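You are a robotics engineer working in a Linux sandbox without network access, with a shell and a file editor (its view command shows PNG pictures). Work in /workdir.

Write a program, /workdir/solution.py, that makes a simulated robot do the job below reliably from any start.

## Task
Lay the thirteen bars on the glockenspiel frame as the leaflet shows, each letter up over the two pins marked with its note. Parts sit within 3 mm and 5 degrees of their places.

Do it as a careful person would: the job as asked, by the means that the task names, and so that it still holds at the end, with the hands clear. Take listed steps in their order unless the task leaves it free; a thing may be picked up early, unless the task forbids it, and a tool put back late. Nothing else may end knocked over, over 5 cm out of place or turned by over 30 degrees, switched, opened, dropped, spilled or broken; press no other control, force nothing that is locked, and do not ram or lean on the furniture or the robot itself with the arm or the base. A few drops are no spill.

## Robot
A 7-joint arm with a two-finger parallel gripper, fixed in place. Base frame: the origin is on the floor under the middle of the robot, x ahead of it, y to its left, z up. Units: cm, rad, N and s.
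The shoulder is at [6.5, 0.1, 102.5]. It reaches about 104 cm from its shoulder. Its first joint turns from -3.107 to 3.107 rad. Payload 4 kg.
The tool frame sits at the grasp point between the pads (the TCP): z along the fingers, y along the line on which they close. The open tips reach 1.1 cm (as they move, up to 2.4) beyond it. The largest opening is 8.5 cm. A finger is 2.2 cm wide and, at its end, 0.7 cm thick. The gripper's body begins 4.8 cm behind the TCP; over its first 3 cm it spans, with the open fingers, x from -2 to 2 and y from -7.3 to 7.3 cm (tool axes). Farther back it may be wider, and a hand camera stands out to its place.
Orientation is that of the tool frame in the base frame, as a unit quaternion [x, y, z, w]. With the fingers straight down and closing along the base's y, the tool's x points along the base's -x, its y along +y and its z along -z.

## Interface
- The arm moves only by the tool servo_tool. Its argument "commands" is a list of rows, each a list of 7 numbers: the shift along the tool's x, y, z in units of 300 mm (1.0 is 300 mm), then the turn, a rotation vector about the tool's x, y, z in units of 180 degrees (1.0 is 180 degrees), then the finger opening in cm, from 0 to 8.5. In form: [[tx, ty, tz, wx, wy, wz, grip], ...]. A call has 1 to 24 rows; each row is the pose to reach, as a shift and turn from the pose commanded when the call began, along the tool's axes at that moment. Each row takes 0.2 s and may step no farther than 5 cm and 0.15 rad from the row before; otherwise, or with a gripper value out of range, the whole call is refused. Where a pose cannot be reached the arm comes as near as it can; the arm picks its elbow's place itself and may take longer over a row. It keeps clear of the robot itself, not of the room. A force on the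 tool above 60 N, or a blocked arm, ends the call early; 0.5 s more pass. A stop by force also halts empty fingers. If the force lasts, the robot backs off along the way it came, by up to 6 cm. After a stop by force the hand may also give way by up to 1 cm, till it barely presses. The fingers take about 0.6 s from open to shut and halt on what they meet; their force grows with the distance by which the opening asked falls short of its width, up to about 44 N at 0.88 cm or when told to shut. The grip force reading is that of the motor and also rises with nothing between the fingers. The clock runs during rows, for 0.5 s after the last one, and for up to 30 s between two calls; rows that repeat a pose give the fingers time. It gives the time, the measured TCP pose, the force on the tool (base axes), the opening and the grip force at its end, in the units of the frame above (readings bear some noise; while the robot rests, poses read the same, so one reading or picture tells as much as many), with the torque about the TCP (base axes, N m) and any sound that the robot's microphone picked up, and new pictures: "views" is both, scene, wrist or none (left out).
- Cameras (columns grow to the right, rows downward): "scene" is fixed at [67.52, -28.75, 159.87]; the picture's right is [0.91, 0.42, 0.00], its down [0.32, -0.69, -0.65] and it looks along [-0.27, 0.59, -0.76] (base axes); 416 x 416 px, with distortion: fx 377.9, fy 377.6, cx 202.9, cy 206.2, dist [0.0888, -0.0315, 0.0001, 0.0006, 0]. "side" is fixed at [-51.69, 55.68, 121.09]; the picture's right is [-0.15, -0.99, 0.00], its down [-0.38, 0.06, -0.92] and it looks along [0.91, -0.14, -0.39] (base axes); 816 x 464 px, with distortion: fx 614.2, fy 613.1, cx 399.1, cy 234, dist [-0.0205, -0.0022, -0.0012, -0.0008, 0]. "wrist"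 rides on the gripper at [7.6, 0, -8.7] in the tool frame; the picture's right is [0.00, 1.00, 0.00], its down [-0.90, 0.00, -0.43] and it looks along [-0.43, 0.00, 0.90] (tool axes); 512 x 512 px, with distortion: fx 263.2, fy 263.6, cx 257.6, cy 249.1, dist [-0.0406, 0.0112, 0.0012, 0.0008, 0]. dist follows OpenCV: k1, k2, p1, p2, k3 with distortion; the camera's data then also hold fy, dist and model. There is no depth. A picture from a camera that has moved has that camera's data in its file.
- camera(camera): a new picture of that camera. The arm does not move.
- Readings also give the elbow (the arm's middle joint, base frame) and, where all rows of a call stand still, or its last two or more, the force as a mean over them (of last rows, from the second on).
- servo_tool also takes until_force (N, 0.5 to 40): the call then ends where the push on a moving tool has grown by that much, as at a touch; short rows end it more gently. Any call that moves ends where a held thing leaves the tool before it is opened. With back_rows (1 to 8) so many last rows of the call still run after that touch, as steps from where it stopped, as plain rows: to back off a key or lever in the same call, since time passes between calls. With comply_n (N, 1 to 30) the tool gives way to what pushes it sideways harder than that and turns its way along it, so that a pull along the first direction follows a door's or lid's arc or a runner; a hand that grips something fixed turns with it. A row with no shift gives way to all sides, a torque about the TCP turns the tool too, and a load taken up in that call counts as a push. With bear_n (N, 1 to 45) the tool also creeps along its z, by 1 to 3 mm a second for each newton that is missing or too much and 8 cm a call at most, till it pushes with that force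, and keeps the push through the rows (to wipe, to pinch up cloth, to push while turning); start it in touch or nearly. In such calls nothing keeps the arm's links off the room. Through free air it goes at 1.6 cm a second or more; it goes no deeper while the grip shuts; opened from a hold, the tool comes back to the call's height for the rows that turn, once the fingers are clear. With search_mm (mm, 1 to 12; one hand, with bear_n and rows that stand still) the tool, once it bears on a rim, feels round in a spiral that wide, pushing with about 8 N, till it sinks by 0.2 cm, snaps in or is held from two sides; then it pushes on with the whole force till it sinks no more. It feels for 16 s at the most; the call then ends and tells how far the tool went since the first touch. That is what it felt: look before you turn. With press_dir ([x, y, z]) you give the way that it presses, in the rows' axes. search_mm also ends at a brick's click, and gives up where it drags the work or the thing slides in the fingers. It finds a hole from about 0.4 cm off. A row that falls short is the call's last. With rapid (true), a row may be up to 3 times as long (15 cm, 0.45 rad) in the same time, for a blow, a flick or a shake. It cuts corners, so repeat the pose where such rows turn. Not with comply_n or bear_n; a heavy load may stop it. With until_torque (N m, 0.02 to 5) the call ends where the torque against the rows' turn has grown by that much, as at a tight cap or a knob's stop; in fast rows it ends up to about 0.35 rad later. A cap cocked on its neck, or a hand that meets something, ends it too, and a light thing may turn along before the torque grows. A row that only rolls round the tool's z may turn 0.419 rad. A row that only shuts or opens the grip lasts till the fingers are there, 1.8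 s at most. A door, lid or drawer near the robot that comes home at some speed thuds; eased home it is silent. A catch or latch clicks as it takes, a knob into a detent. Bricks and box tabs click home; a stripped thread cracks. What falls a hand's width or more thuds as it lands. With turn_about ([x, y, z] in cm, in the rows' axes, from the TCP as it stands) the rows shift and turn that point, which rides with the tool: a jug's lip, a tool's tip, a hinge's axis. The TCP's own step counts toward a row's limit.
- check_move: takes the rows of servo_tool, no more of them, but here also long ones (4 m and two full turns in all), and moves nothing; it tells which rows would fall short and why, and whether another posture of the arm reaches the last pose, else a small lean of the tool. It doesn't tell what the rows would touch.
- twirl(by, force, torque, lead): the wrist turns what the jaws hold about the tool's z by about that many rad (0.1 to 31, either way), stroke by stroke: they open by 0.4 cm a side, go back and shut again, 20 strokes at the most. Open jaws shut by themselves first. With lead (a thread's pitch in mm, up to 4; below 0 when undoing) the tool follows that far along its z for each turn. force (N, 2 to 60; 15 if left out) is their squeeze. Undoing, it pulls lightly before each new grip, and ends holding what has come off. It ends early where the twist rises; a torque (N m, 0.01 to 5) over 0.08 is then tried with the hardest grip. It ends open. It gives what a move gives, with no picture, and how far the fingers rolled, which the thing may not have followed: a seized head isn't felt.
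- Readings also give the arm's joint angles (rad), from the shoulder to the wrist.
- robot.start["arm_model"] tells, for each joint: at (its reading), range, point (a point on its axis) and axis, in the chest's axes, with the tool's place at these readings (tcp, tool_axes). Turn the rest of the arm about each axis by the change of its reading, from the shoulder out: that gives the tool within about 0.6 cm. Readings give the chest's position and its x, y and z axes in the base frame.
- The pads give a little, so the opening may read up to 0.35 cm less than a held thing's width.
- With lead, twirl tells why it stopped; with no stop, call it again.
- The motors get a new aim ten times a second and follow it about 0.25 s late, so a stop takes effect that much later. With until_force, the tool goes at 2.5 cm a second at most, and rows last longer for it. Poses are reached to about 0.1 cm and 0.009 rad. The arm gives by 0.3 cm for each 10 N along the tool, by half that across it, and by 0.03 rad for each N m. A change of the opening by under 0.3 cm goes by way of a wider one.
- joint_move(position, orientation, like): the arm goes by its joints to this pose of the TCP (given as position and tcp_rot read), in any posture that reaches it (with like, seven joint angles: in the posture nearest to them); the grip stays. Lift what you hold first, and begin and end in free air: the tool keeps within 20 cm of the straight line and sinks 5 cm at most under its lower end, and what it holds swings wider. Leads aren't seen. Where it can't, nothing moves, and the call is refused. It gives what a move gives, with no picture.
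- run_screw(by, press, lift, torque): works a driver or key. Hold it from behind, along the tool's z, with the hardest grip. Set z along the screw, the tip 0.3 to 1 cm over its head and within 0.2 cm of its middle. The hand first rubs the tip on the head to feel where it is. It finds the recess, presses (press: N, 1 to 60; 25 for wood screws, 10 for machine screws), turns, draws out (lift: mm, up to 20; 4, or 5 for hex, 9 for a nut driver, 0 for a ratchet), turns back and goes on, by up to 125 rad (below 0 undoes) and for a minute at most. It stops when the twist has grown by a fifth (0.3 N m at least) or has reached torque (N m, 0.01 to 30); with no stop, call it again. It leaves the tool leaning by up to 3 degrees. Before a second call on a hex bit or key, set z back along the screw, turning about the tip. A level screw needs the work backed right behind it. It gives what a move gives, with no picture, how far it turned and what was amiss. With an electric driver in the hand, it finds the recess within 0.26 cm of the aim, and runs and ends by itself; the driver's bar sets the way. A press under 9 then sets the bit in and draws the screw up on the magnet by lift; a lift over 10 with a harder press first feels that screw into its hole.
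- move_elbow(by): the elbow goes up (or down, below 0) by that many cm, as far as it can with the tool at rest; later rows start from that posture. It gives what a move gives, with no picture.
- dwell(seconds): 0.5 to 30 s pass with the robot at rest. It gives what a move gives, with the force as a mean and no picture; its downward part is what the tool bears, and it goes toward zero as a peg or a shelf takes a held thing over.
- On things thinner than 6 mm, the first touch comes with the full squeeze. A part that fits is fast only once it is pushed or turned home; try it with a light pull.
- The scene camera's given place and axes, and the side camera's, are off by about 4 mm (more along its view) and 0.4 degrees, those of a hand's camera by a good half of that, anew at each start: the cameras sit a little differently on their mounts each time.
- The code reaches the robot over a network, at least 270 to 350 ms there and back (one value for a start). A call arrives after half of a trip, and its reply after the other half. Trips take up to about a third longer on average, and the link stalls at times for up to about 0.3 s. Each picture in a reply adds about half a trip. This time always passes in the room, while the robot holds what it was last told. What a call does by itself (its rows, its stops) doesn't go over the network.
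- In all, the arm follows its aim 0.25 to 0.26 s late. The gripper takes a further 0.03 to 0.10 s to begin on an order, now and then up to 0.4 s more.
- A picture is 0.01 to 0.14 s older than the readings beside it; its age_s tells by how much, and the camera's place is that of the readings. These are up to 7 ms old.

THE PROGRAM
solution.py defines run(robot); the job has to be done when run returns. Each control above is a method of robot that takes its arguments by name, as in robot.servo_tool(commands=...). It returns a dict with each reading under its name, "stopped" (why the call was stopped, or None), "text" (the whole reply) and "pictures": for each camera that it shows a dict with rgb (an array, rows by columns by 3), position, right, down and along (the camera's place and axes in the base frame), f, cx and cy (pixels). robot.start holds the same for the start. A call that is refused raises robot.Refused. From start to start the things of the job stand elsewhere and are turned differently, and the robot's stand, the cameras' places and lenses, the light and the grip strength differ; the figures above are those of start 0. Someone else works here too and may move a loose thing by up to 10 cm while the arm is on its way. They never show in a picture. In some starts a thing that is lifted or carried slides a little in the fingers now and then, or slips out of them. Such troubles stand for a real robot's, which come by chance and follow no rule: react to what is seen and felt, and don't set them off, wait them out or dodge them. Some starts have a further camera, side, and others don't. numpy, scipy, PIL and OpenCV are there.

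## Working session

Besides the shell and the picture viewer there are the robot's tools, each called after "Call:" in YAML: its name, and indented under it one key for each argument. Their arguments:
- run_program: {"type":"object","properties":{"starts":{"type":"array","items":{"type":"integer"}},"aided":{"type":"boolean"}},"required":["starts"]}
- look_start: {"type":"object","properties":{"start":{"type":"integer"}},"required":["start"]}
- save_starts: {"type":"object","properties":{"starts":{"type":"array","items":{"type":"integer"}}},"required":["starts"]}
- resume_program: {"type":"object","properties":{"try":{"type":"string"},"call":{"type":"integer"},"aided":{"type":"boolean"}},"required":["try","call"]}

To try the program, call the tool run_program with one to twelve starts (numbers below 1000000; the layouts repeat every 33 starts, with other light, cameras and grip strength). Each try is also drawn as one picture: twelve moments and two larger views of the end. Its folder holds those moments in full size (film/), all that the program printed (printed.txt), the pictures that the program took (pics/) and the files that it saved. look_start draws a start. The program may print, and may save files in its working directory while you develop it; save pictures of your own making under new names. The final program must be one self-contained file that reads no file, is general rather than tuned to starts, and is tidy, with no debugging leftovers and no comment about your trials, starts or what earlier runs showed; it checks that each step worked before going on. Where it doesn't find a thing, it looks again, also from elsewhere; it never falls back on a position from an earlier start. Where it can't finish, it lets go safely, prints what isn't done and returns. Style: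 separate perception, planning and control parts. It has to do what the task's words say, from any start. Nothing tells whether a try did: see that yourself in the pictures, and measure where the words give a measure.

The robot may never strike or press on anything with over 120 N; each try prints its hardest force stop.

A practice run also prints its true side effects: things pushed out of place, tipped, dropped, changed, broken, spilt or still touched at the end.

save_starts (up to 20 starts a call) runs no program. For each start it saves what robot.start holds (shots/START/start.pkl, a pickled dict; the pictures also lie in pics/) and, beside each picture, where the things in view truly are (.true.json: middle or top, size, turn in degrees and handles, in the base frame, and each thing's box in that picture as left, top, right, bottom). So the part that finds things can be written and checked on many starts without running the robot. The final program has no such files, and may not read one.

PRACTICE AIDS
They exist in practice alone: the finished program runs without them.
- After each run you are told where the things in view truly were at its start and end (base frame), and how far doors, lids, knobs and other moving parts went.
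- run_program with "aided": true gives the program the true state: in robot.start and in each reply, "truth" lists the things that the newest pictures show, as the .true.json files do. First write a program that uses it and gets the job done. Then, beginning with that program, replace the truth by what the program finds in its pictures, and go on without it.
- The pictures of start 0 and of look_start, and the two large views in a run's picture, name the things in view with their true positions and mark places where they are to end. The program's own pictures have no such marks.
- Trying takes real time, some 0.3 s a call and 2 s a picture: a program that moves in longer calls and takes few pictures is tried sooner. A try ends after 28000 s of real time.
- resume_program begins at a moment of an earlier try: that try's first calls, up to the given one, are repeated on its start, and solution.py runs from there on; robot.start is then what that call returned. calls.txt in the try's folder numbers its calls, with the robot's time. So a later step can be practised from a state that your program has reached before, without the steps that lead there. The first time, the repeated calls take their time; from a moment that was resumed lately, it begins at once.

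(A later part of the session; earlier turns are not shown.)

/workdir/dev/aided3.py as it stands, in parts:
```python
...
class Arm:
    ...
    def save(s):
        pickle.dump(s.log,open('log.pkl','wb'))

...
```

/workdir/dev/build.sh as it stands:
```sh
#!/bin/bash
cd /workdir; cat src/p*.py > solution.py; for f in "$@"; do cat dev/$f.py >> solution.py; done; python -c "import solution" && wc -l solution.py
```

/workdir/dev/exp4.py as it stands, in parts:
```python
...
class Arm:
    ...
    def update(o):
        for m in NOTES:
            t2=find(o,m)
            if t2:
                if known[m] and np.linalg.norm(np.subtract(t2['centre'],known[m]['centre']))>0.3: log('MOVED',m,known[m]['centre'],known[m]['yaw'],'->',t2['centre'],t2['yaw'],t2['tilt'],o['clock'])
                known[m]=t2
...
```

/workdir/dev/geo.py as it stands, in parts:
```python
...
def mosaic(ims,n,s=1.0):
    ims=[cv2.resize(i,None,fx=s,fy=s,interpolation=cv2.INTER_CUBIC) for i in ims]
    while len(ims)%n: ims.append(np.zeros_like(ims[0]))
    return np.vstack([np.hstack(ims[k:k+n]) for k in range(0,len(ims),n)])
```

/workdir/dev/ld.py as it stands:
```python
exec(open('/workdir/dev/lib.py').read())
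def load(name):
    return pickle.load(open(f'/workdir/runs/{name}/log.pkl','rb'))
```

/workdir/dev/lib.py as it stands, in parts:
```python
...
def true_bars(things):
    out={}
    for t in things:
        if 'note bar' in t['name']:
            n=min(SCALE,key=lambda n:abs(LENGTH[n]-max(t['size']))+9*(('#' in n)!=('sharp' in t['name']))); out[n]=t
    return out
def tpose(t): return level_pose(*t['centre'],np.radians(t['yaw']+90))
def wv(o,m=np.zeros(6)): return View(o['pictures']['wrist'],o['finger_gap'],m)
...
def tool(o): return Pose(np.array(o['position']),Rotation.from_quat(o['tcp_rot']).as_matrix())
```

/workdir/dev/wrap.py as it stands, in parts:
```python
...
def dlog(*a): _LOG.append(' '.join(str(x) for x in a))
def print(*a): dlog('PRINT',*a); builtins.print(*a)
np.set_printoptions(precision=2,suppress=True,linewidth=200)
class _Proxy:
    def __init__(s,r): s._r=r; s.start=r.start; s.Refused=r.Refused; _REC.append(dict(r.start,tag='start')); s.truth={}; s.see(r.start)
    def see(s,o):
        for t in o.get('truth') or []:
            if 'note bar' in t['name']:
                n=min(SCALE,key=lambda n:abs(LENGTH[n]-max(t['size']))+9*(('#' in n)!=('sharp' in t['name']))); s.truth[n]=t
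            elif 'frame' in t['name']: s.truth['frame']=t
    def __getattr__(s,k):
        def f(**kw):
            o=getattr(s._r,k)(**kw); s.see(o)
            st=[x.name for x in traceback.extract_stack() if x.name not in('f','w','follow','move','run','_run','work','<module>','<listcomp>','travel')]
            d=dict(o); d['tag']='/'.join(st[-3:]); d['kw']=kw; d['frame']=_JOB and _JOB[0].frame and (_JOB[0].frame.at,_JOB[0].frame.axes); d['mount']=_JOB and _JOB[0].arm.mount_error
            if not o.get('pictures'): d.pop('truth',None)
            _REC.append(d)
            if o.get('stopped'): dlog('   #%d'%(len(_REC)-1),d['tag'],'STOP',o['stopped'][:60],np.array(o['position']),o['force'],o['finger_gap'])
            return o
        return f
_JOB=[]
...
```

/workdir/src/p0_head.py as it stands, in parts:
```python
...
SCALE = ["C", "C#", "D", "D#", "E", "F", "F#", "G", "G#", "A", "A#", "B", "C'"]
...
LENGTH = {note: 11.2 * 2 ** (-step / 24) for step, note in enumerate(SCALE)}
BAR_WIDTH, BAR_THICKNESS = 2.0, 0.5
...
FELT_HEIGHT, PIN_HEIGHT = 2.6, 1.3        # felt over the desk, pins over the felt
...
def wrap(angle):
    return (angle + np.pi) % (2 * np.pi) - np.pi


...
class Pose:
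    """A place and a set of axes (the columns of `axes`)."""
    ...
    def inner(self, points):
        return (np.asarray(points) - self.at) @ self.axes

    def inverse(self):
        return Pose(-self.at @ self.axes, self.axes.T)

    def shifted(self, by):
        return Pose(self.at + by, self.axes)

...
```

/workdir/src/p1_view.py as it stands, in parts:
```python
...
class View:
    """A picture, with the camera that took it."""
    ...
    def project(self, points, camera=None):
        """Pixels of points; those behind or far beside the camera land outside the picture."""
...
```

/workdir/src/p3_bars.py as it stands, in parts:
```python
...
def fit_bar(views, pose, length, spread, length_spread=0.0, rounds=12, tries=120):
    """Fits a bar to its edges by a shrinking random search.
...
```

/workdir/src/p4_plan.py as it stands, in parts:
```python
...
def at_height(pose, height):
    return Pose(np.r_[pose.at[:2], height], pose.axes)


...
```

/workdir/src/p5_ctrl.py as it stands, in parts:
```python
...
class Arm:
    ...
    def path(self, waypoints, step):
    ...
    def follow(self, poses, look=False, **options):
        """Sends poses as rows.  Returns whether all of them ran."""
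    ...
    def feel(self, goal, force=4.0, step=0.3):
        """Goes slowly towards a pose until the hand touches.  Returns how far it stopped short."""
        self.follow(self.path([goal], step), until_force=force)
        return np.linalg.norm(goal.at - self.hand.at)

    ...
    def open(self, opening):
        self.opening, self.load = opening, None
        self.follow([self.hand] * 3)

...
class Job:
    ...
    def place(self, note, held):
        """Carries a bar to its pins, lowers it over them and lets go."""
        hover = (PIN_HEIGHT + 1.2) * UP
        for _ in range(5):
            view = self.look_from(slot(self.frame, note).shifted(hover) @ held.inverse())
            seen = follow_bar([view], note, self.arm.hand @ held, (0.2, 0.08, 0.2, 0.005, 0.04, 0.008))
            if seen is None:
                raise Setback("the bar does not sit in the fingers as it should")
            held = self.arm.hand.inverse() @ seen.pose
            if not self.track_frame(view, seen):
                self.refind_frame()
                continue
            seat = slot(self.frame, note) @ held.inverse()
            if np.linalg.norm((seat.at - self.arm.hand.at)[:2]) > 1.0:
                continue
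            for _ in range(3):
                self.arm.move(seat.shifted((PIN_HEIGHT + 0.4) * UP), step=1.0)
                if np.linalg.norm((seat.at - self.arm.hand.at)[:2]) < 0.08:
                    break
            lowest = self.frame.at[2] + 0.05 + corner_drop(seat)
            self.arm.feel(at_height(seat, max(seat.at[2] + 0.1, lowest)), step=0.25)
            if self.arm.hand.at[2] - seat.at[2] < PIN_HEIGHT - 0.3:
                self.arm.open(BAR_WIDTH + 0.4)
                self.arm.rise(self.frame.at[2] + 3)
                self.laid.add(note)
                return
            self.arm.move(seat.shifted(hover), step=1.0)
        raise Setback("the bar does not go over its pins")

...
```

```bash
cd /workdir; for s in 12 13 16; do echo == $s; grep -B26 -m1 "place FAILED" runs/013_start$s/log.txt | grep -v STOP | cut -c1-170; done; for s in 12 13 14 15 16 17; do grep "feel ->" runs/013_start$s/log.txt | awk '{printf "%s ",$4}'; echo; done
```

```text
== 12
#50 pick F# -> P[-0.05 -0.1  -0.93] [ -0.1  -0.3 180. ] t=158
#51 follow_bar F# -> F# [49.44 42.48 81.48] h45 up1.00 o0.61 l0.81 | err [-0.06 -0.02  0.08] -0 tilt 0 t=161
#51 fit_frame -> P[45.94 39.07 78.56] [-44.9   0.    0. ] [] 0.81 t=161
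#53 feel -> 0.10 t=164
#55 place F# -> None t=167
#56 fit_frame -> P[45.96 39.08 78.56] [-44.8   0.    0. ] [] 0.87 t=169
#56 follow_bar F# -> F# [49.36 42.54 78.84] h46 up1.00 o0.59 l0.82 | err [0.06 0.14 0.04] -0 tilt 0 t=169
#56 plan_grasp G# -> G(P[63.36  1.38 76.91] [ 29.8   0.  180. ] op3.2 sp1.00 True) t=169
#57 follow_bar G# -> G# [63.27  1.38 77.91] h30 up1.00 o0.52 l0.89 | err [-0.03  0.08  0.01] -0 tilt 0 t=174
#59 feel -> 0.05 t=178
#61 pick G# -> P[ 0.03  0.02 -1.02] [ -0.3  -0.3 179.7] t=182
#62 follow_bar G# -> G# [50.97 40.25 81.33] h45 up1.00 o0.61 l0.90 | err [-0.03  0.05  0.13] 0 tilt 0 t=186
#62 fit_frame -> P[45.92 39.06 78.56] [-44.9   0.    0. ] [] 0.81 t=186
#64 feel -> 0.08 t=189
#66 follow_bar G# -> G# [51.28 40.27 81.33] h45 up1.00 o0.61 l0.90 | err [-0.02  0.07  0.13] 0 tilt 1 t=192
#66 fit_frame -> P[45.93 39.1  78.56] [-44.9   0.    0. ] [] 0.95 t=192
#68 feel -> 0.07 t=195
#70 follow_bar G# -> G# [51.12 40.12 81.31] h45 up1.00 o0.60 l0.89 | err [0.02 0.02 0.21] 0 tilt 1 t=198
#70 fit_frame -> P[45.92 39.06 78.56] [-44.9   0.    0. ] [] 0.88 t=198
#72 feel -> 0.07 t=201
#74 follow_bar G# -> G# [51.21 40.19 81.3 ] h45 up1.00 o0.61 l0.90 | err [ 0.01 -0.01  0.2 ] 0 tilt 1 t=204
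#74 fit_frame -> P[45.92 39.06 78.56] [-44.9   0.    0. ] [] 0.95 t=204
#76 feel -> 0.03 t=207
#78 follow_bar G# -> G# [51.16 40.3  81.29] h45 up1.00 o0.62 l0.91 | err [0.06 0.   0.19] -0 tilt 1 t=210
#78 fit_frame -> P[45.91 39.05 78.56] [-45.   0.   0.] [] 0.88 t=210
#82 feel -> 0.03 t=215
#83 place FAILED the bar does not go over its pins
== 13
#51 pick G# -> P[-0.07  0.   -0.89] [   0.4    0.3 -180. ] t=170
#52 follow_bar G# -> G# [47.68 50.94 81.37] h45 up1.00 o0.54 l0.87 | err [-0.02  0.14  0.07] -0 tilt 0 t=175
#52 fit_frame -> P[42.37 49.83 78.56] [-45.4   0.    0. ] [] 0.89 t=175
#55 feel -> 0.03 t=179
#57 place G# -> None t=182
#58 fit_frame -> P[42.4  49.81 78.56] [-45.3   0.    0. ] [] 0.92 t=184
#58 follow_bar G# -> G# [47.72 50.98 78.86] h44 up1.00 o0.55 l0.90 | err [0.02 0.08 0.06] -0 tilt 0 t=184
#58 plan_grasp A# -> G(P[ 7.   68.3  76.91] [ 53.2   0.  180. ] op3.2 sp1.00 True) t=184
#59 follow_bar A# -> A# [ 6.9  68.19 77.91] h53 up1.00 o0.58 l0.90 | err [-0.    0.09  0.01] -1 tilt 0 t=189
#61 feel -> 0.05 t=193
#63 pick A# -> P[-0.04  0.03 -1.  ] [   0.2    0.1 -179.9] t=197
#64 follow_bar A# -> A# [49.55 48.94 81.56] h45 up1.00 o0.51 l0.85 | err [0.05 0.14 0.26] 0 tilt 0 t=202
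#64 fit_frame -> P[42.39 49.88 78.56] [-45.4   0.    0. ] [] 0.93 t=202
#66 feel -> 0.09 t=205
#68 follow_bar A# -> A# [49.58 48.8  81.22] h44 up1.00 o0.52 l0.87 | err [0.08 0.1  0.22] 0 tilt 2 t=208
#68 fit_frame -> P[42.41 49.86 78.56] [-45.4   0.    0. ] [] 0.96 t=208
#71 feel -> 0.07 t=212
#73 follow_bar A# -> A# [49.51 48.74 81.14] h45 up1.00 o0.50 l0.86 | err [0.11 0.14 0.24] 1 tilt 2 t=215
#73 fit_frame -> P[42.4  49.86 78.56] [-45.4   0.    0. ] [] 0.98 t=215
#75 feel -> 0.03 t=218
#77 follow_bar A# -> A# [49.6  48.8  81.45] h44 up1.00 o0.52 l0.89 | err [0.1  0.2  0.35] 0 tilt 2 t=221
#77 fit_frame -> P[42.36 49.87 78.56] [-45.4   0.    0. ] [] 0.93 t=221
#79 feel -> 0.07 t=224
#81 follow_bar A# -> A# [49.38 48.76 81.23] h44 up1.00 o0.52 l0.87 | err [0.08 0.16 0.23] 0 tilt 2 t=227
#81 fit_frame -> P[42.35 49.82 78.56] [-45.5   0.    0. ] [] 0.96 t=227
#84 feel -> 0.07 t=231
#85 place FAILED the bar does not go over its pins
== 16
#44 pick F# -> P[ 0.09 -0.03 -0.91] [ -0.1  -2.9 179.9] t=143
#45 follow_bar F# -> F# [53.12 52.88 81.63] h45 up1.00 o0.65 l0.78 | err [ 0.02 -0.12  0.03] 0 tilt 0 t=146
#45 fit_frame -> P[49.56 49.47 78.57] [-45.   0.   0.] [] 0.90 t=146
#48 feel -> 0.13 t=150
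#50 place F# -> None t=153
#51 fit_frame -> P[49.58 49.47 78.57] [-45.   0.   0.] [] 0.96 t=155
#51 follow_bar F# -> F# [53.   52.91 78.76] h44 up1.00 o0.64 l0.80 | err [ 0.    0.01 -0.04] 0 tilt 0 t=155
#51 plan_grasp G# -> G(P[69.05  9.06 76.92] [ 34.6   0.  180. ] op3.2 sp1.00 True) t=155
#52 follow_bar G# -> G# [68.93  9.02 77.92] h35 up1.00 o0.53 l0.92 | err [-0.07 -0.08  0.02] -0 tilt 0 t=160
#54 feel -> 0.12 t=164
#56 pick G# -> P[-0.14 -0.01 -0.99] [   0.2   -0.1 -180. ] t=168
#57 follow_bar G# -> G# [55.04 50.34 81.3 ] h45 up1.00 o0.59 l0.84 | err [-0.06  0.04  0.2 ] -0 tilt 0 t=172
#57 fit_frame -> P[49.56 49.46 78.57] [-45.   0.   0.] [] 0.88 t=172
#60 feel -> 0.21 t=176
#62 follow_bar G# -> G# [54.86 50.64 81.28] h45 up1.00 o0.59 l0.83 | err [-0.04  0.04  0.18] -1 tilt 1 t=179
#62 fit_frame -> P[49.57 49.48 78.57] [-45.   0.   0.] [] 0.85 t=179
#64 feel -> 0.17 t=182
#66 follow_bar G# -> G# [54.71 50.56 81.38] h45 up1.00 o0.60 l0.84 | err [ 0.01 -0.04  0.18] -0 tilt 2 t=185
#66 fit_frame -> P[49.57 49.45 78.57] [-45.   0.   0.] [] 0.94 t=185
#69 feel -> 0.06 t=189
#71 follow_bar G# -> G# [54.6  50.79 81.08] h45 up1.00 o0.60 l0.85 | err [ 0.   -0.01  0.28] -1 tilt 2 t=192
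#71 fit_frame -> P[49.56 49.47 78.57] [-45.1   0.    0. ] [] 0.91 t=192
#74 feel -> 0.13 t=196
#76 follow_bar G# -> G# [54.87 50.56 81.46] h45 up1.00 o0.60 l0.86 | err [-0.03  0.06  0.26] -1 tilt 2 t=199
#76 fit_frame -> P[49.58 49.48 78.57] [-45.   0.   0.] [] 0.87 t=199
#78 feel -> 0.08 t=202
#79 place FAILED the bar does not go over its pins
0.12 0.12 0.05 0.07 0.07 0.04 0.16 0.10 0.05 0.08 0.07 0.07 0.03 0.03 0.15 0.02 0.11 0.03 0.10 0.05 0.03 0.05 0.08 0.05 0.11 0.11 0.08 0.21 0.08 0.12 0.03 0.11 0.11 0.05 0.07 0.13 0.07 0.12 
0.12 0.08 0.14 0.03 0.07 0.09 0.04 0.03 0.05 0.09 0.07 0.03 0.07 0.07 0.10 0.06 0.03 0.07 0.02 0.05 0.08 0.14 0.11 0.12 0.08 0.03 0.09 0.07 0.07 0.08 0.05 0.11 0.10 0.09 0.12 0.06 0.07 0.09 0.15 0.09 
0.05 0.07 0.10 0.06 0.02 0.08 0.16 0.06 0.08 0.06 0.14 0.04 0.01 0.11 0.07 0.08 0.04 0.11 0.10 0.09 0.05 0.05 0.09 0.07 0.12 0.04 
0.06 0.12 0.07 0.14 0.17 0.08 0.13 0.05 0.10 0.12 0.10 0.05 0.15 0.05 0.11 0.09 0.14 0.03 0.13 0.11 0.11 0.07 0.18 0.06 0.20 0.07 
0.08 0.19 0.21 0.09 0.05 0.13 0.12 0.21 0.17 0.06 0.13 0.08 0.26 0.14 0.42 0.09 0.22 0.18 0.18 0.10 0.21 0.13 0.21 0.11 0.06 0.08 0.15 0.11 0.24 0.06 0.20 0.06 0.21 0.14 
0.06 0.03 0.06 0.08 0.11 0.08 0.08 0.11 0.08 0.06 0.05 0.07 0.05 0.07 0.10 0.01 0.07 0.04 0.11 0.06 0.04 0.05 0.06 0.03 0.09 0.08 
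```

```bash
cd /workdir; cat dev/aided3.py | head -90; python - <<'E'
exec(open('/workdir/dev/ld.py').read())
S=pickle.load(open('/workdir/shots/0/start.pkl','rb'))
im=S['pictures']['side']['rgb']; v=View(S['pictures']['side']); p=v.project(np.array(S['position']))
x,y=p.astype(int); print(p)
R=load('013_start14')
o=[o for o in R if o.get('pictures') and 'place' in o['tag']][3]
save('a.png',mosaic([cv2.resize(im[max(0,y-130):y+70,x-100:x+100],(700,700),interpolation=cv2.INTER_CUBIC),cv2.resize(np.uint8(255*(o['pictures']['wrist']['rgb'][220:420,156:356]/255)**.5),(700,700),interpolation=cv2.INTER_CUBIC)],2))
E
```

```text
import numpy as np, pickle
from scipy.spatial.transform import Rotation as Rot

def tool_rot(yaw, pitch=0.0, roll=0.0):
    """yaw: heading of the tool's x (camera side)."""
    c,s=np.cos(yaw),np.sin(yaw)
    R=np.array([[c,s,0],[s,-c,0],[0,0,-1.0]])
    return R@Rot.from_rotvec([0,pitch,0]).as_matrix()@Rot.from_rotvec([roll,0,0]).as_matrix()

class Arm:
    def __init__(s,robot):
        s.r=robot; s.grip=8.5; s.log=[]; s.note(robot.start)
    def note(s,o,tag=''):
        s.last=o; s.p=np.array(o['position'],float); s.R=Rot.from_quat(o['tcp_rot']).as_matrix()
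        d=dict(o); d['tag']=tag; s.log.append(d)
    def move(s,p,R=None,grip=None,views='none',step=4.0,hold=0,tag='',wstep=0.13,**kw):
        p=np.array(p,float); R=s.R if R is None else R
        if grip is not None: s.grip=grip
        d=s.R.T@(p-s.p); w=Rot.from_matrix(s.R.T@R).as_rotvec()
        n=int(max(1,np.ceil(np.linalg.norm(d)/step),np.ceil(np.linalg.norm(w)/wstep)))
        if n+hold>24:
            s.move(s.p+(p-s.p)/2,s.R@Rot.from_rotvec(w/2).as_matrix(),step=step)
            return s.move(p,R,None,views,step,hold,tag,**kw)
        rows=[[*(d*k/n/30),*(w*k/n/np.pi),s.grip] for k in range(1,n+1)]
        rows+= [rows[-1]]*hold
        out=s.r.servo_tool(commands=[[float(v) for v in r] for r in rows],views=views,**kw)
        s.note(out,tag)
        if 0: print(len(s.log)-1,tag,np.round(p,2),'err',np.round(s.p-p,2),np.round(Rot.from_matrix(s.R@R.T).as_rotvec(),3),'gap',out['finger_gap'],out['gripper_force'],'F',out['force'],out['stopped'],out['clock'],'q',out['joint angles'])
        if np.linalg.norm(s.p-p)>1 and not kw and not out["stopped"]: s.save(); raise RuntimeError(out['text'])
        return out
    def turn_to(s,p,yaw):
        y0=np.arctan2(s.R[1,0],s.R[0,0])%(2*np.pi)
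        s.move((s.p+p)/2,tool_rot((y0+yaw)/2)); s.move(p,tool_rot(yaw))
    def save(s):
        pickle.dump(s.log,open('log.pkl','wb'))

NOTES="C C# D D# E F F# G G# A A# B C'".split()
COL={'C':-3.5,'D':-2.5,'E':-1.5,'F':-.5,'G':.5,'A':1.5,'B':2.5,"C'":3.5,'C#':-3,'D#':-2,'F#':0,'G#':1,'A#':2}
def length(n): return 11.2*2**(-NOTES.index(n)/24)
def find(o,n):
    r=[t for t in o['truth'] if 'note bar' in t['name'] and abs(t['size'][1]-length(n))<0.07]
    return r[0] if r else None
LOG=[]
def log(*a): LOG.append(' '.join(str(x) for x in a))
def run(robot):
    a=Arm(robot)
    try: go(robot,a)
    except Exception as e:
        import traceback; log(traceback.format_exc()); print('crash')
    finally:
        for o in a.log:
            for k in ('scene','side'):
                if o is not a.log[0]: o.get('pictures',{}).pop(k,None)
        a.save(); open('log.txt','w').write('\n'.join(LOG)+'\n')
S=np.array([6.5,0.06,102.5])
def lean_for(P,yaw):
    for th in np.radians(np.arange(0,40,2)):
        if np.linalg.norm(P-33.35*tool_rot(yaw,th)[:,2]-S)<71.7: break
    return th
def go(robot,a):
    ex=np.array([1,-1,0])/2**.5; ey=np.array([1,1,0])/2**.5; y=np.pi/4; Z=np.array([0,0,1.])
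    V=dict(views='wrist',hold=1)
    def tip(T,R,**k): return a.move(np.array(T)-2.4*R[:,2],R,**k)
    def now(): return a.p+2.4*a.R[:,2]
    known={n:find(robot.start,n) for n in NOTES}
    def update(o):
        for m in NOTES:
            t2=find(o,m)
            if t2:
                if known[m] and np.linalg.norm(np.subtract(t2['centre'],known[m]['centre']))>0.3: log('MOVED',m,known[m]['centre'],known[m]['yaw'],'->',t2['centre'],t2['yaw'],t2['tilt'],o['clock'])
                known[m]=t2
    a.turn_to(np.array([42,42,102.]),y)
    o=a.move([42,42,102],tool_rot(y),**V,tag='high')
    F=np.array([t for t in o['truth'] if 'frame' in t['name']][0]['centre'])*[1,1,0]
    log('frame',F)
    F=round(F@ex/2.5)*2.5*ex+round(F@ey/2.5)*2.5*ey
    def at(u,v,z): return F+u*ex+v*ey+[0,0,z]
    a.move(at(0,-4,90),tool_rot(y,0.1),**V,tag='f')
    a.move(at(-3,-2,87),tool_rot(y+0.9,0.1),**V,tag='f')
    a.move(at(3,-2,87),tool_rot(y-0.9,0.1),**V,tag='f')
    a.move(at(0,-3,87),tool_rot(y,0.5),**V,tag='f')
    a.move(at(0,-8,88),tool_rot(y))
    def rel(o,n):
        t=find(o,n)
        return None if t is None else (np.round(a.R.T@(np.array(t['centre'])-a.p),2).tolist(),t['yaw'],t['tilt'],t['centre'])
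    def lost(n):
        c=now()*[1,1,0]; log('LOST',n,a.last['clock'],np.round(now(),1),(a.last['stopped'] or '')[:40],find(a.last,n))
        th=lean_for(c+86*Z,y); R=tool_rot(y,max(th,0.2))
        tip(now()+3*Z,a.R,grip=8.5,hold=1)
        tip(c+86*Z-3*ey,R,**V,tag='lost '+n)
[401.915 211.317]
```

View /workdir/dev/a.png

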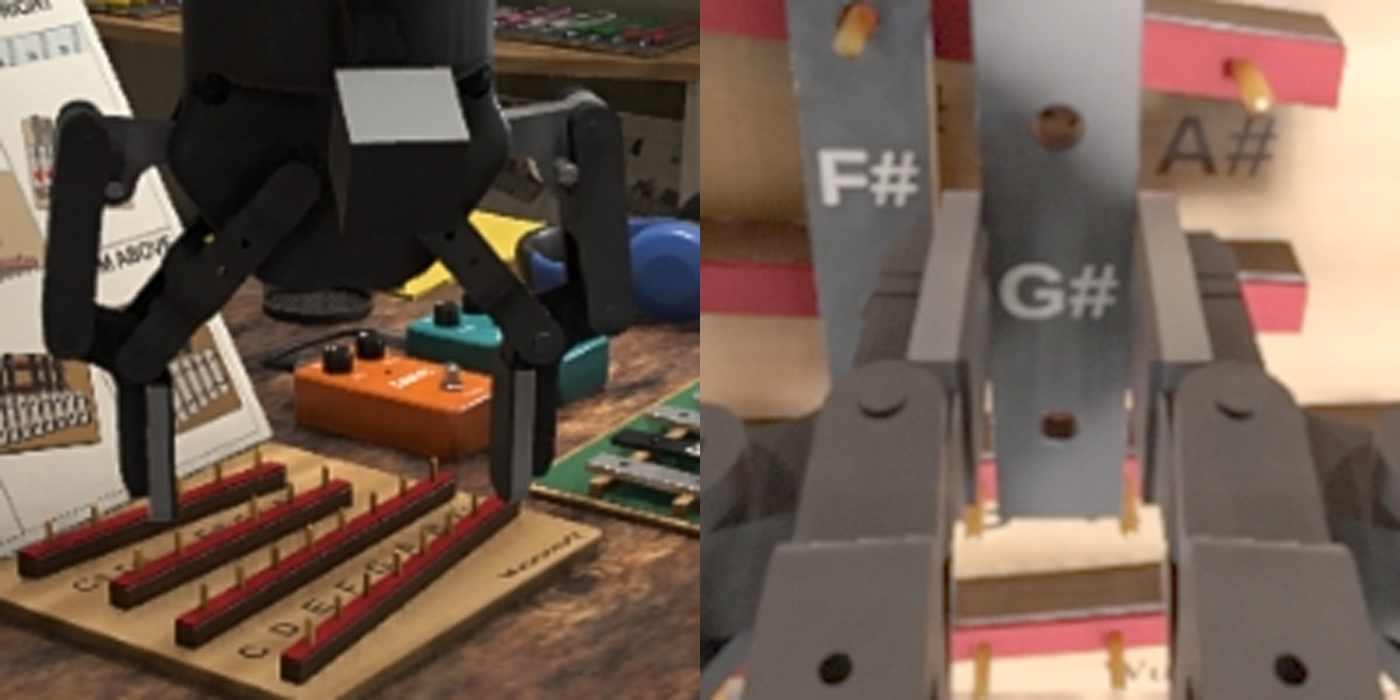

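```bash
cd /workdir; cat > dev/t16.py <<'E'
exec(open('/workdir/dev/ld.py').read())
def handp(o): t=tool(o); return t.shifted(2.4*t.axes[:,2])
for name in sys.argv[1:]:
    R=load(name); mount=R[20]['mount']; last={}; rows=[]; shut=None
    for i,o in enumerate(R):
        if 'shut_on' in o['tag']: shut=handp(o); before=dict(last); first=True
        if o.get('pictures'):
            tb=true_bars(o.get('truth') or []); last.update(tb)
            if 'lay/place/look' in o['tag'] or 'advance/place/look' in o['tag']:
                h=handp(o); n=min(tb,key=lambda n:np.linalg.norm(tb[n]['centre']-h.at))
                prior=shut.inverse()@tpose(before[n]); prior=Pose(prior.at*[1,0,1],prior.axes); tr=h.inverse()@tpose(tb[n])
                if not first: continue
                first=False
                v=wv(o,mount); P=h@prior
                p1,_,s1=fit_bar([v],P,LENGTH[n],(0.2,0.08,0.2,0.005,0.04,0.008),rounds=18)
                p2,_,s2=fit_bar([v],P,LENGTH[n],(0.2,0.08,0,0,0,0.008),rounds=12)
                T=tpose(tb[n])
                rows.append([SCALE.index(n),*(tr.at-prior.at)[[0,2]],tb[n]['tilt'],*T.inner(p1.at),np.degrees(np.arcsin(p1.axes[2,0])),*T.inner(p2.at),s1-s2])
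    print(name,'note slide_x slide_z tilt | free err xyz pitch | fixed err xyz | gain'); np.set_printoptions(precision=2); print(np.array(rows))
E
python dev/t16.py 013_start12 013_start13 013_start16 > /tmp/o1 & python dev/t16.py 013_start14 012_start10  > /tmp/o2; wait; cat /tmp/o1 /tmp/o2
```

```text
013_start12 note slide_x slide_z tilt | free err xyz pitch | fixed err xyz | gain
[]
013_start13 note slide_x slide_z tilt | free err xyz pitch | fixed err xyz | gain
[]
013_start16 note slide_x slide_z tilt | free err xyz pitch | fixed err xyz | gain
[]
013_start14 note slide_x slide_z tilt | free err xyz pitch | fixed err xyz | gain
[]
012_start10 note slide_x slide_z tilt | free err xyz pitch | fixed err xyz | gain
[[ 1.    0.02 -0.05  5.    0.01  0.01 -0.1  -4.04  0.03  0.01 -0.04  0.03]
 [ 3.   -0.01 -0.07  1.    0.06 -0.04  0.01 -0.06  0.03 -0.04 -0.07  0.01]
 [ 6.   -0.04  0.04  1.    0.09 -0.12  0.02  0.16  0.11 -0.1   0.04 -0.  ]
 [ 8.   -0.04 -0.03  4.    0.01 -0.11  0.    0.95  0.01 -0.11 -0.02  0.  ]
 [10.   -0.04 -0.08  1.    0.06 -0.07 -0.07 -1.1   0.06 -0.07 -0.07  0.  ]
 [ 0.   -0.02 -0.1   7.    0.02 -0.07 -0.01 -0.23 -0.03 -0.07 -0.09  0.03]
 [ 2.    0.05  0.01  4.    0.02 -0.07  0.09  0.16 -0.07 -0.07  0.    0.01]
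 [ 4.   -0.07 -0.01  2.   -0.   -0.09 -0.05  1.15  0.03 -0.09  0.01  0.03]
 [ 5.   -0.07 -0.09  5.    0.04 -0.06 -0.    0.25  0.   -0.06 -0.08  0.01]
 [ 7.   -0.03 -0.09  5.    0.11 -0.08  0.03  0.22  0.05 -0.08 -0.08  0.02]
 [ 9.   -0.01 -0.02  2.    0.02 -0.11  0.03  0.21 -0.02 -0.1  -0.02  0.01]
 [11.    0.08 -0.1   3.   -0.08 -0.05 -0.04  0.21 -0.1  -0.05 -0.11  0.01]
 [12.    0.01 -0.03 10.    0.04  0.02  0.06  0.92 -0.    0.02 -0.04  0.  ]]
```

```bash
cd /workdir; python - <<'E'
exec(open('/workdir/dev/ld.py').read())
R=load('013_start14'); print([o['tag'] for o in R[10:25]])
E
sed -i "s/if 'lay\/place\/look' in o\['tag'\] or 'advance\/place\/look' in o\['tag'\]:/if 'place\/look' in o['tag'] and 'bare' not in o['tag']:/" dev/t16.py; python dev/t16.py 013_start12 013_start13 013_start16 > /tmp/o1 & python dev/t16.py 013_start14 013_start15  > /tmp/o2; wait; cat /tmp/o1 /tmp/o2
```

```text
['inspect/look_from/call', 'inspect/look_from/call', 'inspect/look_from/call', 'look_closely/look_from/call', 'advance/pick/call', 'pick/feel/call', 'pick/shut_on/call', 'pick/rise/call', 'place/look_from/call', 'advance/place/call', 'advance/place/call', 'place/feel/call', 'place/open/call', 'place/rise/call', 'check_seats/look_from/call']
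013_start12 note slide_x slide_z tilt | free err xyz pitch | fixed err xyz | gain
[[ 1.   -0.06 -0.07  1.   -0.05  0.07 -0.02 -0.04 -0.07  0.07 -0.07  0.  ]
 [ 3.   -0.01 -0.03  0.    0.16  0.02  0.2   0.07 -0.02  0.04 -0.03  0.01]
 [ 6.    0.09 -0.03  0.   -0.05  0.02  0.08  0.7  -0.1   0.02 -0.03  0.  ]
 [ 8.    0.02 -0.05  0.    0.02  0.06  0.13  0.76 -0.08  0.06 -0.05  0.01]
 [ 8.    0.05 -0.07  0.   -0.06  0.02  0.01  0.21 -0.11  0.02 -0.07  0.01]
 [10.    0.02  0.22  0.    0.01  0.01  0.16  0.39  0.04  0.    0.22  0.01]
 [ 0.    0.03 -0.02  0.   -0.02  0.07  0.04 -0.79 -0.04  0.07 -0.02  0.02]
 [ 2.   -0.08 -0.06  0.    0.09  0.01  0.08 -0.11 -0.03  0.01 -0.06  0.02]
 [ 4.    0.02  0.01  0.   -0.    0.01  0.15  0.01 -0.1   0.01  0.01  0.02]
 [ 5.   -0.06 -0.03  0.   -0.05  0.04  0.11  0.05 -0.11  0.04 -0.03  0.01]
 [ 7.   -0.09 -0.04  0.    0.05  0.01  0.15  0.37 -0.05  0.01 -0.04  0.03]
 [ 9.   -0.03 -0.08  0.    0.1   0.01  0.17  0.23 -0.03  0.   -0.08  0.03]
 [11.   -0.01 -0.05  0.   -0.01 -0.03  0.12 -0.01 -0.1  -0.03 -0.05  0.03]
 [12.   -0.06  0.21  0.    0.1   0.01  0.18  0.68  0.1   0.02  0.21  0.01]]
013_start13 note slide_x slide_z tilt | free err xyz pitch | fixed err xyz | gain
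[[ 1.    0.06 -0.09  0.    0.06  0.08  0.08  0.13 -0.09  0.07 -0.09 -0.01]
 [ 3.    0.05 -0.1   0.   -0.01  0.1   0.04  0.68 -0.07  0.12 -0.1  -0.01]
 [ 6.    0.02 -0.04  0.    0.11  0.08  0.03 -0.45  0.    0.07 -0.04 -0.03]
 [ 8.   -0.12 -0.05  0.    0.09  0.12  0.08  0.77  0.02  0.11 -0.05  0.  ]
 [10.    0.07 -0.02  0.    0.13  0.06  0.25  1.84 -0.01  0.06 -0.02  0.02]
 [10.    0.11 -0.03  0.    0.04  0.04  0.16  1.1  -0.07  0.03 -0.03  0.01]
 [10.   -0.05 -0.07  0.    0.13  0.02  0.16  1.12  0.01  0.03 -0.07  0.02]
 [ 0.   -0.03 -0.04  0.    0.03  0.07 -0.01 -0.14 -0.01  0.07 -0.04  0.  ]
 [ 2.    0.05 -0.05  0.   -0.02  0.11 -0.02 -0.44 -0.03  0.11 -0.05  0.  ]
 [ 4.    0.03 -0.04  0.    0.06  0.03  0.05  0.16 -0.    0.03 -0.04  0.  ]
 [ 5.   -0.02 -0.04  0.    0.05  0.06  0.04 -0.03  0.01  0.06 -0.04  0.01]
 [ 7.    0.03 -0.03  0.    0.07  0.08  0.08  0.1   0.01  0.09 -0.03  0.01]
 [ 9.    0.03 -0.02  0.    0.05  0.04  0.15  0.35 -0.04  0.03 -0.02  0.02]
 [11.    0.04 -0.03  0.    0.04  0.01  0.06 -0.03 -0.01  0.02 -0.03  0.01]
 [12.    0.05 -0.05  0.    0.01  0.07  0.06  0.53 -0.06  0.08 -0.05  0.01]]
013_start16 note slide_x slide_z tilt | free err xyz pitch | fixed err xyz | gain
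[[ 1.   -0.08 -0.02  0.   -0.07 -0.12  0.16  1.66 -0.16 -0.12 -0.01  0.02]
 [ 3.    0.03 -0.02  1.   -0.07 -0.06  0.07  0.83 -0.11 -0.05 -0.02  0.  ]
 [ 6.    0.01 -0.09  0.   -0.07 -0.1   0.03  0.43 -0.12 -0.1  -0.09  0.01]
 [ 8.   -0.04 -0.05  0.   -0.08 -0.02  0.07  1.   -0.14 -0.02 -0.05  0.  ]
 [ 8.   -0.05 -0.03  0.   -0.11 -0.07 -0.01  0.49 -0.12 -0.07 -0.03  0.  ]
 [10.   -0.02 -0.01  0.   -0.05 -0.12  0.06 -0.04 -0.06 -0.12 -0.01  0.01]
 [ 0.    0.08 -0.02  0.   -0.16 -0.04 -0.14 -0.77 -0.11 -0.04 -0.02  0.01]
 [ 2.   -0.02  0.25  0.   -0.05 -0.06  0.05  0.38  0.12 -0.05  0.25  0.06]
 [ 4.   -0.12  0.34  3.   -0.07 -0.11 -0.01  3.39 -0.06 -0.13  0.35  0.15]
 [ 5.    0.02 -0.09  0.   -0.15 -0.02  0.    0.08 -0.2  -0.01 -0.09  0.01]
 [ 7.   -0.12 -0.05  0.   -0.11 -0.05 -0.01  0.04 -0.12 -0.07 -0.05 -0.  ]
 [ 9.    0.05 -0.04  0.   -0.14 -0.12  0.01  0.02 -0.17 -0.14 -0.04  0.  ]
 [11.    0.09 -0.07  0.   -0.12 -0.09  0.    0.32 -0.17 -0.09 -0.07  0.  ]
 [12.    0.    0.15  0.   -0.02 -0.12  0.02 -0.29  0.02 -0.13  0.15  0.  ]]
013_start14 note slide_x slide_z tilt | free err xyz pitch | fixed err xyz | gain
[[ 1.    0.02 -0.03  0.   -0.07 -0.12 -0.03  0.4  -0.07 -0.12 -0.03  0.  ]
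 [ 3.   -0.03 -0.03  1.    0.05 -0.09 -0.02 -0.45 -0.04 -0.09 -0.03 -0.02]
 [ 6.    0.   -0.06  0.   -0.09 -0.11 -0.1   0.11 -0.07 -0.11 -0.06  0.01]
 [ 8.   -0.03 -0.06  0.   -0.   -0.14  0.04  0.62 -0.06 -0.14 -0.06 -0.  ]
 [10.   -0.04 -0.03  1.    0.05 -0.07  0.14  1.06 -0.04 -0.06 -0.03  0.01]
 [ 0.   -0.09 -0.05  0.    0.04 -0.12 -0.01 -0.15  0.03 -0.12 -0.05  0.01]
 [ 2.    0.04 -0.04  0.   -0.03 -0.07  0.02  0.11 -0.06 -0.07 -0.04  0.01]
 [ 4.   -0.05 -0.    0.   -0.01 -0.12  0.04 -0.02 -0.02 -0.12  0.    0.  ]
 [ 5.    0.01 -0.07  0.   -0.04 -0.12  0.01  0.25 -0.08 -0.12 -0.07  0.  ]
 [ 7.    0.03 -0.07  0.    0.03 -0.08  0.09  0.3  -0.05 -0.09 -0.07  0.01]
 [ 9.   -0.03 -0.07  1.    0.04 -0.07  0.03  0.2  -0.01 -0.07 -0.07  0.01]
 [11.    0.09 -0.09  0.    0.01 -0.08 -0.03 -0.15 -0.02 -0.09 -0.09  0.01]
 [12.   -0.02 -0.01  0.    0.02 -0.1   0.12  0.65 -0.05 -0.1  -0.01  0.01]]
013_start15 note slide_x slide_z tilt | free err xyz pitch | fixed err xyz | gain
[[ 1.   -0.07  0.2   1.   -0.14  0.01 -0.09  0.54  0.08  0.01  0.21  0.07]
 [ 3.   -0.1  -0.05  0.   -0.   -0.03  0.05 -1.06 -0.01 -0.03 -0.03  0.03]
 [ 6.    0.07 -0.07  0.   -0.06 -0.06 -0.09 -1.89 -0.04 -0.05 -0.08  0.02]
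 [ 8.   -0.01 -0.01  0.   -0.08  0.02 -0.13 -2.71 -0.07  0.01 -0.01  0.01]
 [10.    0.02 -0.04  2.   -0.15  0.08 -0.22  0.32 -0.09  0.07 -0.04  0.05]
 [ 0.    0.02 -0.04  0.   -0.17 -0.02 -0.04 -0.88 -0.17 -0.02 -0.04  0.02]
 [ 2.   -0.01 -0.05  0.   -0.01 -0.04  0.04 -0.27 -0.1  -0.05 -0.05  0.02]
 [ 4.   -0.   -0.07  0.   -0.06 -0.05 -0.01 -0.24 -0.09 -0.05 -0.07  0.01]
 [ 5.   -0.07 -0.12  0.   -0.03 -0.02  0.04  0.41 -0.11 -0.03 -0.12  0.03]
 [ 7.    0.05 -0.12  0.   -0.06  0.02  0.01  0.08 -0.12  0.02 -0.12  0.03]
 [ 9.    0.06 -0.06  0.   -0.08 -0.04  0.11  0.19 -0.16 -0.03 -0.06  0.01]
 [11.    0.02 -0.05  0.   -0.04 -0.03  0.08  0.07 -0.1  -0.03 -0.05  0.01]
 [12.   -0.01 -0.08  0.   -0.03  0.04  0.14  0.02 -0.17  0.03 -0.08  0.02]]
```

View /workdir/runs/013_start15/film.png

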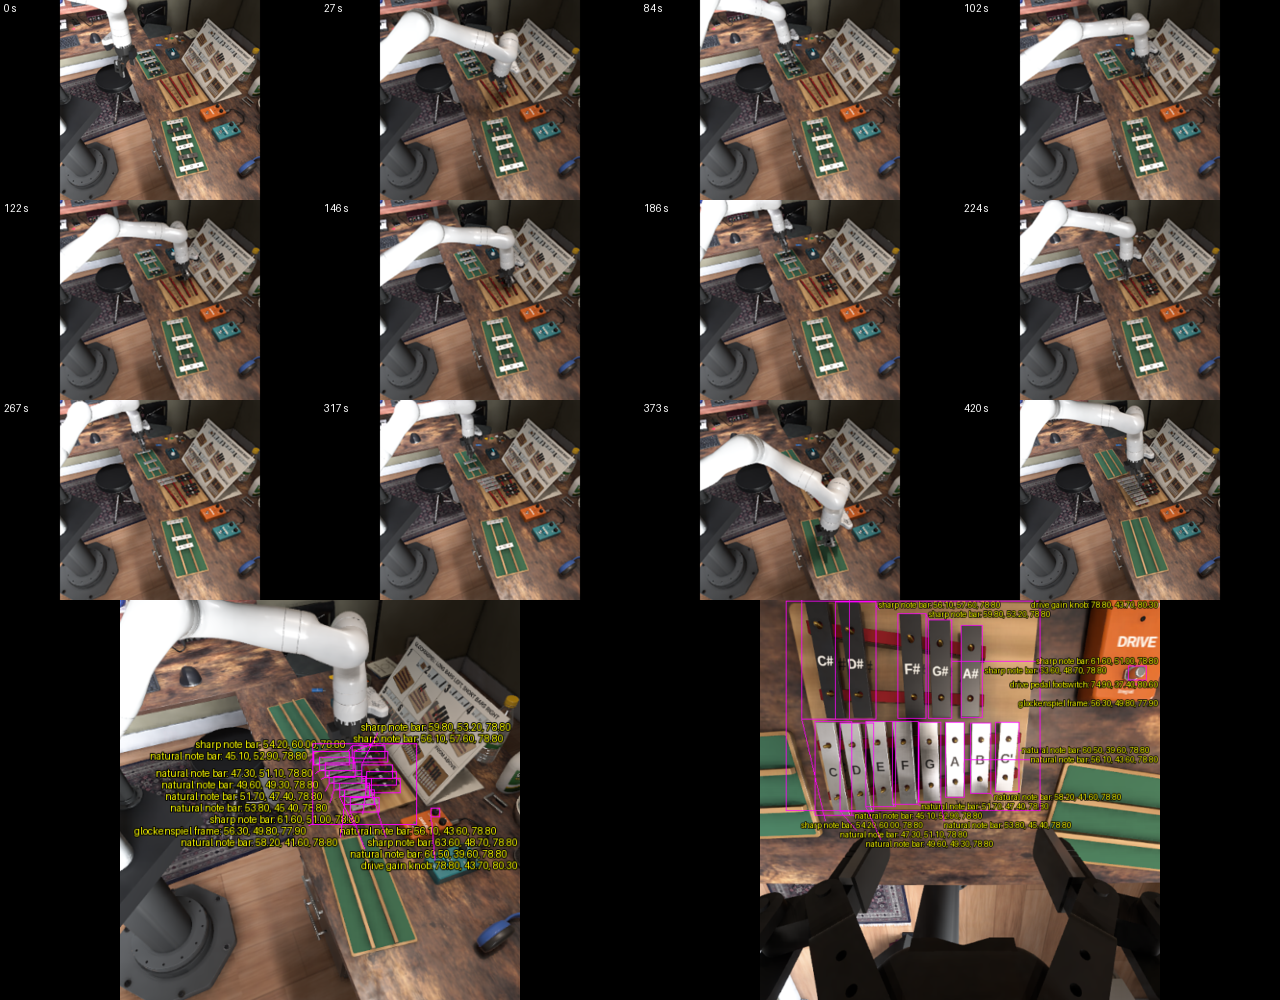

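```bash
cd /workdir; for s in 14 15 17; do grep "fit_frame" runs/013_start$s/log.txt | sed 's/.*P\[\([^]]*\)\].*/\1/' | awk '{printf "%.2f ",($1-$2)/1.4142}'; echo; done; ls runs/013_start15 runs/013_start15/film
```

```text
-4.89 -4.90 -4.90 -4.91 -4.89 -4.89 -4.92 -4.94 -4.93 -4.99 -5.00 -5.06 -5.00 -5.03 -5.01 -5.06 -5.08 -5.11 -5.09 -5.13 -5.14 -5.18 -5.16 -5.20 -5.20 -5.24 -5.23 -5.22 -5.20 -5.29 
4.94 5.01 5.04 5.03 5.03 5.02 4.99 4.96 4.98 4.99 4.96 4.90 4.89 4.91 4.91 4.91 4.93 4.84 4.85 4.77 4.82 4.79 4.77 4.70 4.72 4.65 4.65 4.60 4.65 4.62 
0.26 -0.04 -0.03 -0.04 -0.01 -0.12 -0.11 -0.11 -0.11 -0.20 -0.18 -0.24 -0.28 -0.25 -0.25 -0.33 -0.34 -0.41 -0.41 -0.46 -0.46 -0.50 -0.45 -0.54 -0.50 -0.57 -0.54 -0.57 -0.59 -0.59 
runs/013_start15:
calls.txt
film
film.png
log.pkl
log.txt
pics
printed.txt
solution.py

runs/013_start15/film:
00_0s.png
01_27s.png
02_84s.png
03_102s.png
04_122s.png
05_146s.png
06_186s.png
07_224s.png
08_267s.png
09_317s.png
10_373s.png
11_420s.png
```

```bash
cd /workdir; python - <<'E'
exec(open('/workdir/dev/ld.py').read())
np.set_printoptions(precision=2)
for name in ('013_start17','013_start14'):
  R=load(name)
  for i,o in enumerate(R):
    if o['tag'].startswith('place/feel'):
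        fr=Pose(*o['frame']); s=''
        for k in (0,1,2):
            q=R[i+k]; t=tool(q); h=fr.inner(t.at+2.4*t.axes[:,2]); s+=' | %s F%s g%.2f'%(h,(np.array(q['force'])@fr.axes).round(1),q['finger_gap'])
        print(s, bool(o['stopped']))
E
```

```text
 | [-8.68  5.56  0.07] F[ 0.4 -0.1 -0.7] g1.96 | [-8.73  5.55  0.03] F[-0.1  0.1 -0.3] g2.35 | [-8.73  5.59  3.14] F[-0.1 -0.1 -0.2] g2.35 False
 | [-5.81  5.26 -0.01] F[0.4 0.1 0.1] g2.02 | [-5.81  5.26  0.04] F[-0.  -0.1  0.1] g2.36 | [-5.76  5.26  3.04] F[-0.2 -0.5 -0.8] g2.36 False
 | [0.05 4.78 0.07] F[-0.7 -2.5 -1. ] g2.00 | [-0.04  4.88  0.05] F[0.2 0.1 0.5] g2.36 | [-0.02  4.77  2.97] F[ 0.3 -0.6 -0.8] g2.36 False
 | [2.83 4.59 0.05] F[-1.1 -0.3 -0.4] g2.00 | [2.83 4.6  0.06] F[ 0.5 -0.5  1. ] g2.34 | [2.85 4.52 2.99] F[-0.2 -0.6 -0.7] g2.34 False
 | [5.76 4.33 0.06] F[-0.1 -1.1 -0.6] g2.02 | [5.84 4.22 0.1 ] F[ 0.1 -0.6  0.4] g2.35 | [5.77 4.31 3.02] F[ 0.1 -0.4  0.4] g2.35 False
 | [-10.17  -5.84   0.12] F[-0.2 -0.6 -0.2] g1.98 | [-10.16  -5.84   0.11] F[ 0.2 -0.4 -0.1] g2.36 | [-10.12  -5.84   2.99] F[-0.1 -0.4 -0.3] g2.36 False
 | [-7.29 -5.43  0.01] F[ 0.6 -0.7 -0.3] g1.97 | [-7.3  -5.41  0.03] F[0.4 0.9 0.1] g2.37 | [-7.24 -5.4   3.  ] F[1.1 0.2 0.5] g2.37 False
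 | [-4.31 -5.13  0.07] F[-0.6  0.1 -0.1] g1.94 | [-4.3  -5.13  0.1 ] F[0.  0.4 0.6] g2.37 | [-4.29 -5.12  3.08] F[ 0.1  0.3 -1.2] g2.37 False
 | [-1.45 -4.97  0.08] F[-0.3 -0.3 -0.3] g1.97 | [-1.49 -4.97  0.09] F[-0.2  0.2  0.5] g2.35 | [-1.45 -4.98  3.07] F[ 0.8 -0.1  0.7] g2.35 False
 | [ 1.51 -4.89  0.04] F[-0.1  0.1 -0.9] g1.96 | [ 1.49 -4.87  0.08] F[ 0.8 -0.2  0.6] g2.36 | [ 1.44 -4.85  2.99] F[-0.2 -0.5 -0.1] g2.36 False
 | [ 4.28 -4.53  0.02] F[-0.1  0.4  0.5] g1.99 | [ 4.28 -4.52  0.04] F[-1.3  0.4 -0.6] g2.37 | [ 4.38 -4.63  3.04] F[-0.4  1.2  0.3] g2.37 False
 | [ 7.24 -4.32  0.03] F[0.4 0.2 0.2] g2.00 | [ 7.24 -4.32  0.05] F[-0.1 -0.4 -0.5] g2.36 | [ 7.19 -4.33  3.05] F[-0.1 -0.3  0.2] g2.36 False
 | [10.13 -4.18 -0.02] F[-0.1  1.2 -0.3] g1.97 | [10.17 -4.19  0.03] F[ 0.2 -0.6 -0.8] g2.39 | [10.16 -4.14  3.02] F[-0.1 -0.1  0. ] g2.39 False
 | [-8.75  5.46  0.09] F[-0.4 -0.3 -0.9] g1.96 | [-8.75  5.47  0.12] F[ 0.7  0.6 -0.5] g2.36 | [-8.77  5.46  2.94] F[-0.5 -0.9 -1.2] g2.36 False
 | [-5.87  5.27  0.01] F[-0.3 -0.3 -0.1] g2.00 | [-5.87  5.27  0.02] F[-0.1  1.   0.6] g2.35 | [-5.88  5.28  2.96] F[-0.3 -0.3  0.3] g2.35 False
 | [-0.11  4.82  0.13] F[-0.1 -0.4  0.3] g1.99 | [-0.17  4.88  0.12] F[ 0.1 -0.1 -0.2] g2.36 | [-0.17  4.91  3.  ] F[ 0.4  0.5 -0.1] g2.36 False
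 | [2.78 4.54 0.03] F[ 0.1  0.7 -0.6] g1.99 | [2.72 4.52 0.11] F[-0.2  0.2  0.1] g2.42 | [2.74 4.52 3.04] F[ 0.  -0.4 -0.5] g2.42 False
 | [5.68 4.19 0.03] F[0.4 0.1 0.2] g1.97 | [5.67 4.2  0.07] F[-0.2 -0.4  0. ] g2.38 | [5.62 4.22 3.08] F[-0.1 -0.8 -0.9] g2.38 False
 | [-10.26  -5.9    0.02] F[ 0.3  0.1 -0.3] g1.96 | [-10.27  -5.91   0.04] F[ 0.1 -0.5  0.3] g2.35 | [-10.36  -5.94   2.97] F[ 0.1 -0.3  0.1] g2.35 False
 | [-7.37 -5.45 -0.02] F[-0.4 -0.7 -0.3] g2.00 | [-7.38 -5.43  0.02] F[ 0.4  0.4 -0.5] g2.37 | [-7.31 -5.38  3.02] F[-0.1  0.   0.2] g2.37 False
 | [-4.38 -5.3   0.16] F[ 0.1 -0.3  0.1] g1.99 | [-4.38 -5.31  0.16] F[1.3 0.2 0.7] g2.37 | [-4.38 -5.32  3.06] F[-1.   0.1 -0.7] g2.39 False
 | [-1.62 -5.21  0.05] F[-0.6 -0.1 -0.4] g1.96 | [-1.64 -5.2   0.04] F[ 0.6 -0.1 -0.2] g2.36 | [-1.71 -5.18  3.06] F[-0.6 -0.4 -0.1] g2.36 False
 | [ 1.45 -4.9   0.02] F[ 0.4  0.6 -0.1] g2.01 | [ 1.43 -4.87  0.01] F[ 0.3 -0.4 -0.2] g2.35 | [ 1.43 -4.87  3.01] F[ 0.4  0.7 -1.2] g2.38 False
 | [ 4.29 -4.6   0.01] F[ 0.1 -0.1  0.6] g1.95 | [ 4.26 -4.56  0.01] F[ 0.3 -0.3  0.8] g2.36 | [ 4.2  -4.54  3.04] F[ 0.4  0.4 -0.6] g2.36 False
 | [ 7.23 -4.44  0.01] F[-0.4  0.4 -0.3] g1.96 | [ 7.22 -4.45  0.03] F[-0.1  0.3 -1. ] g2.38 | [ 7.23 -4.49  3.12] F[-0.5 -0.6 -0.6] g2.38 False
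 | [10.11 -4.18  0.03] F[-0.   0.8 -0.8] g1.97 | [10.11 -4.19  0.02] F[-1.   0.3  0.2] g2.35 | [10.09 -4.22  3.08] F[ 0.1 -0.1 -0.4] g2.35 False
```

```bash
cd /workdir; python - <<'E'
p='src/p5_ctrl.py'; s=open(p).read()
s=s.replace('''        """Goes slowly towards a pose until the hand touches.  Returns how far it stopped short."""
        self.follow(self.path([goal], step), until_force=force)
        return np.linalg.norm(goal.at - self.hand.at)''','''        """Goes slowly down to a pose, or until the hand touches.  Returns how much higher it stopped."""
        self.follow(self.path([goal], step), until_force=force)
        return self.hand.at[2] - goal.at[2]''')
s=s.replace('''            self.arm.feel(at_height(seat, max(seat.at[2] + 0.1, lowest)), step=0.25)
            if self.arm.hand.at[2] - seat.at[2] < PIN_HEIGHT - 0.3:
                self.arm.open(BAR_WIDTH + 0.4)''','''            short = self.arm.feel(at_height(seat, max(seat.at[2] + 0.1, lowest)), step=0.25)
            if short < 0.2 or self.arm.hand.at[2] - seat.at[2] < PIN_HEIGHT - 0.5:
                self.arm.open(BAR_WIDTH + 0.25)''')
open(p,'w').write(s)
p='dev/wrap.py'; s=open(p).read()
s=s.replace("('f','w','follow',","('f','w','call','inject','follow',")
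s=s.replace("o=getattr(s._r,k)(**kw); s.see(o)","o=inject(s._r,k,kw); s.see(o)")
s=s.replace("class _Proxy:","def inject(r,k,kw): return getattr(r,k)(**kw)\nclass _Proxy:")
open(p,'w').write(s)
open('dev/drop.py','w').write('''
_RNG=[]; _DROPS=[0]; DROP_P=0.3; DROP_MAX=3
def inject(r,k,kw):
    if not _RNG or len(_REC)<2: _RNG[:]=[np.random.default_rng(int(r.start['pictures']['scene']['rgb'].sum())+SEED)]; _DROPS[0]=0
    g=_RNG[0]; names=[x.name for x in traceback.extract_stack()]
    if k=='servo_tool' and _JOB and _JOB[0].arm.load and 'place' in names and 'look_from' in names and len(kw['commands'])>5 and _DROPS[0]<DROP_MAX and g.random()<DROP_P:
        _DROPS[0]+=1; rows=[list(x) for x in kw['commands']]; n=int(g.integers(0,len(rows)-1)); rows=rows[:n+3]
        for x in rows[n:]: x[6]=3.0
        rows+=[rows[-1][:6]+[1.0]]*3
        dlog('INJECT drop at row',n,'of',len(kw['commands']))
        return r.servo_tool(commands=rows[-24:] if len(rows)<=24 else rows[:24],views='wrist')
    return getattr(r,k)(**kw)
SEED=0
''')
E
dev/build.sh wrap drop
```

```text
1293 solution.py
```

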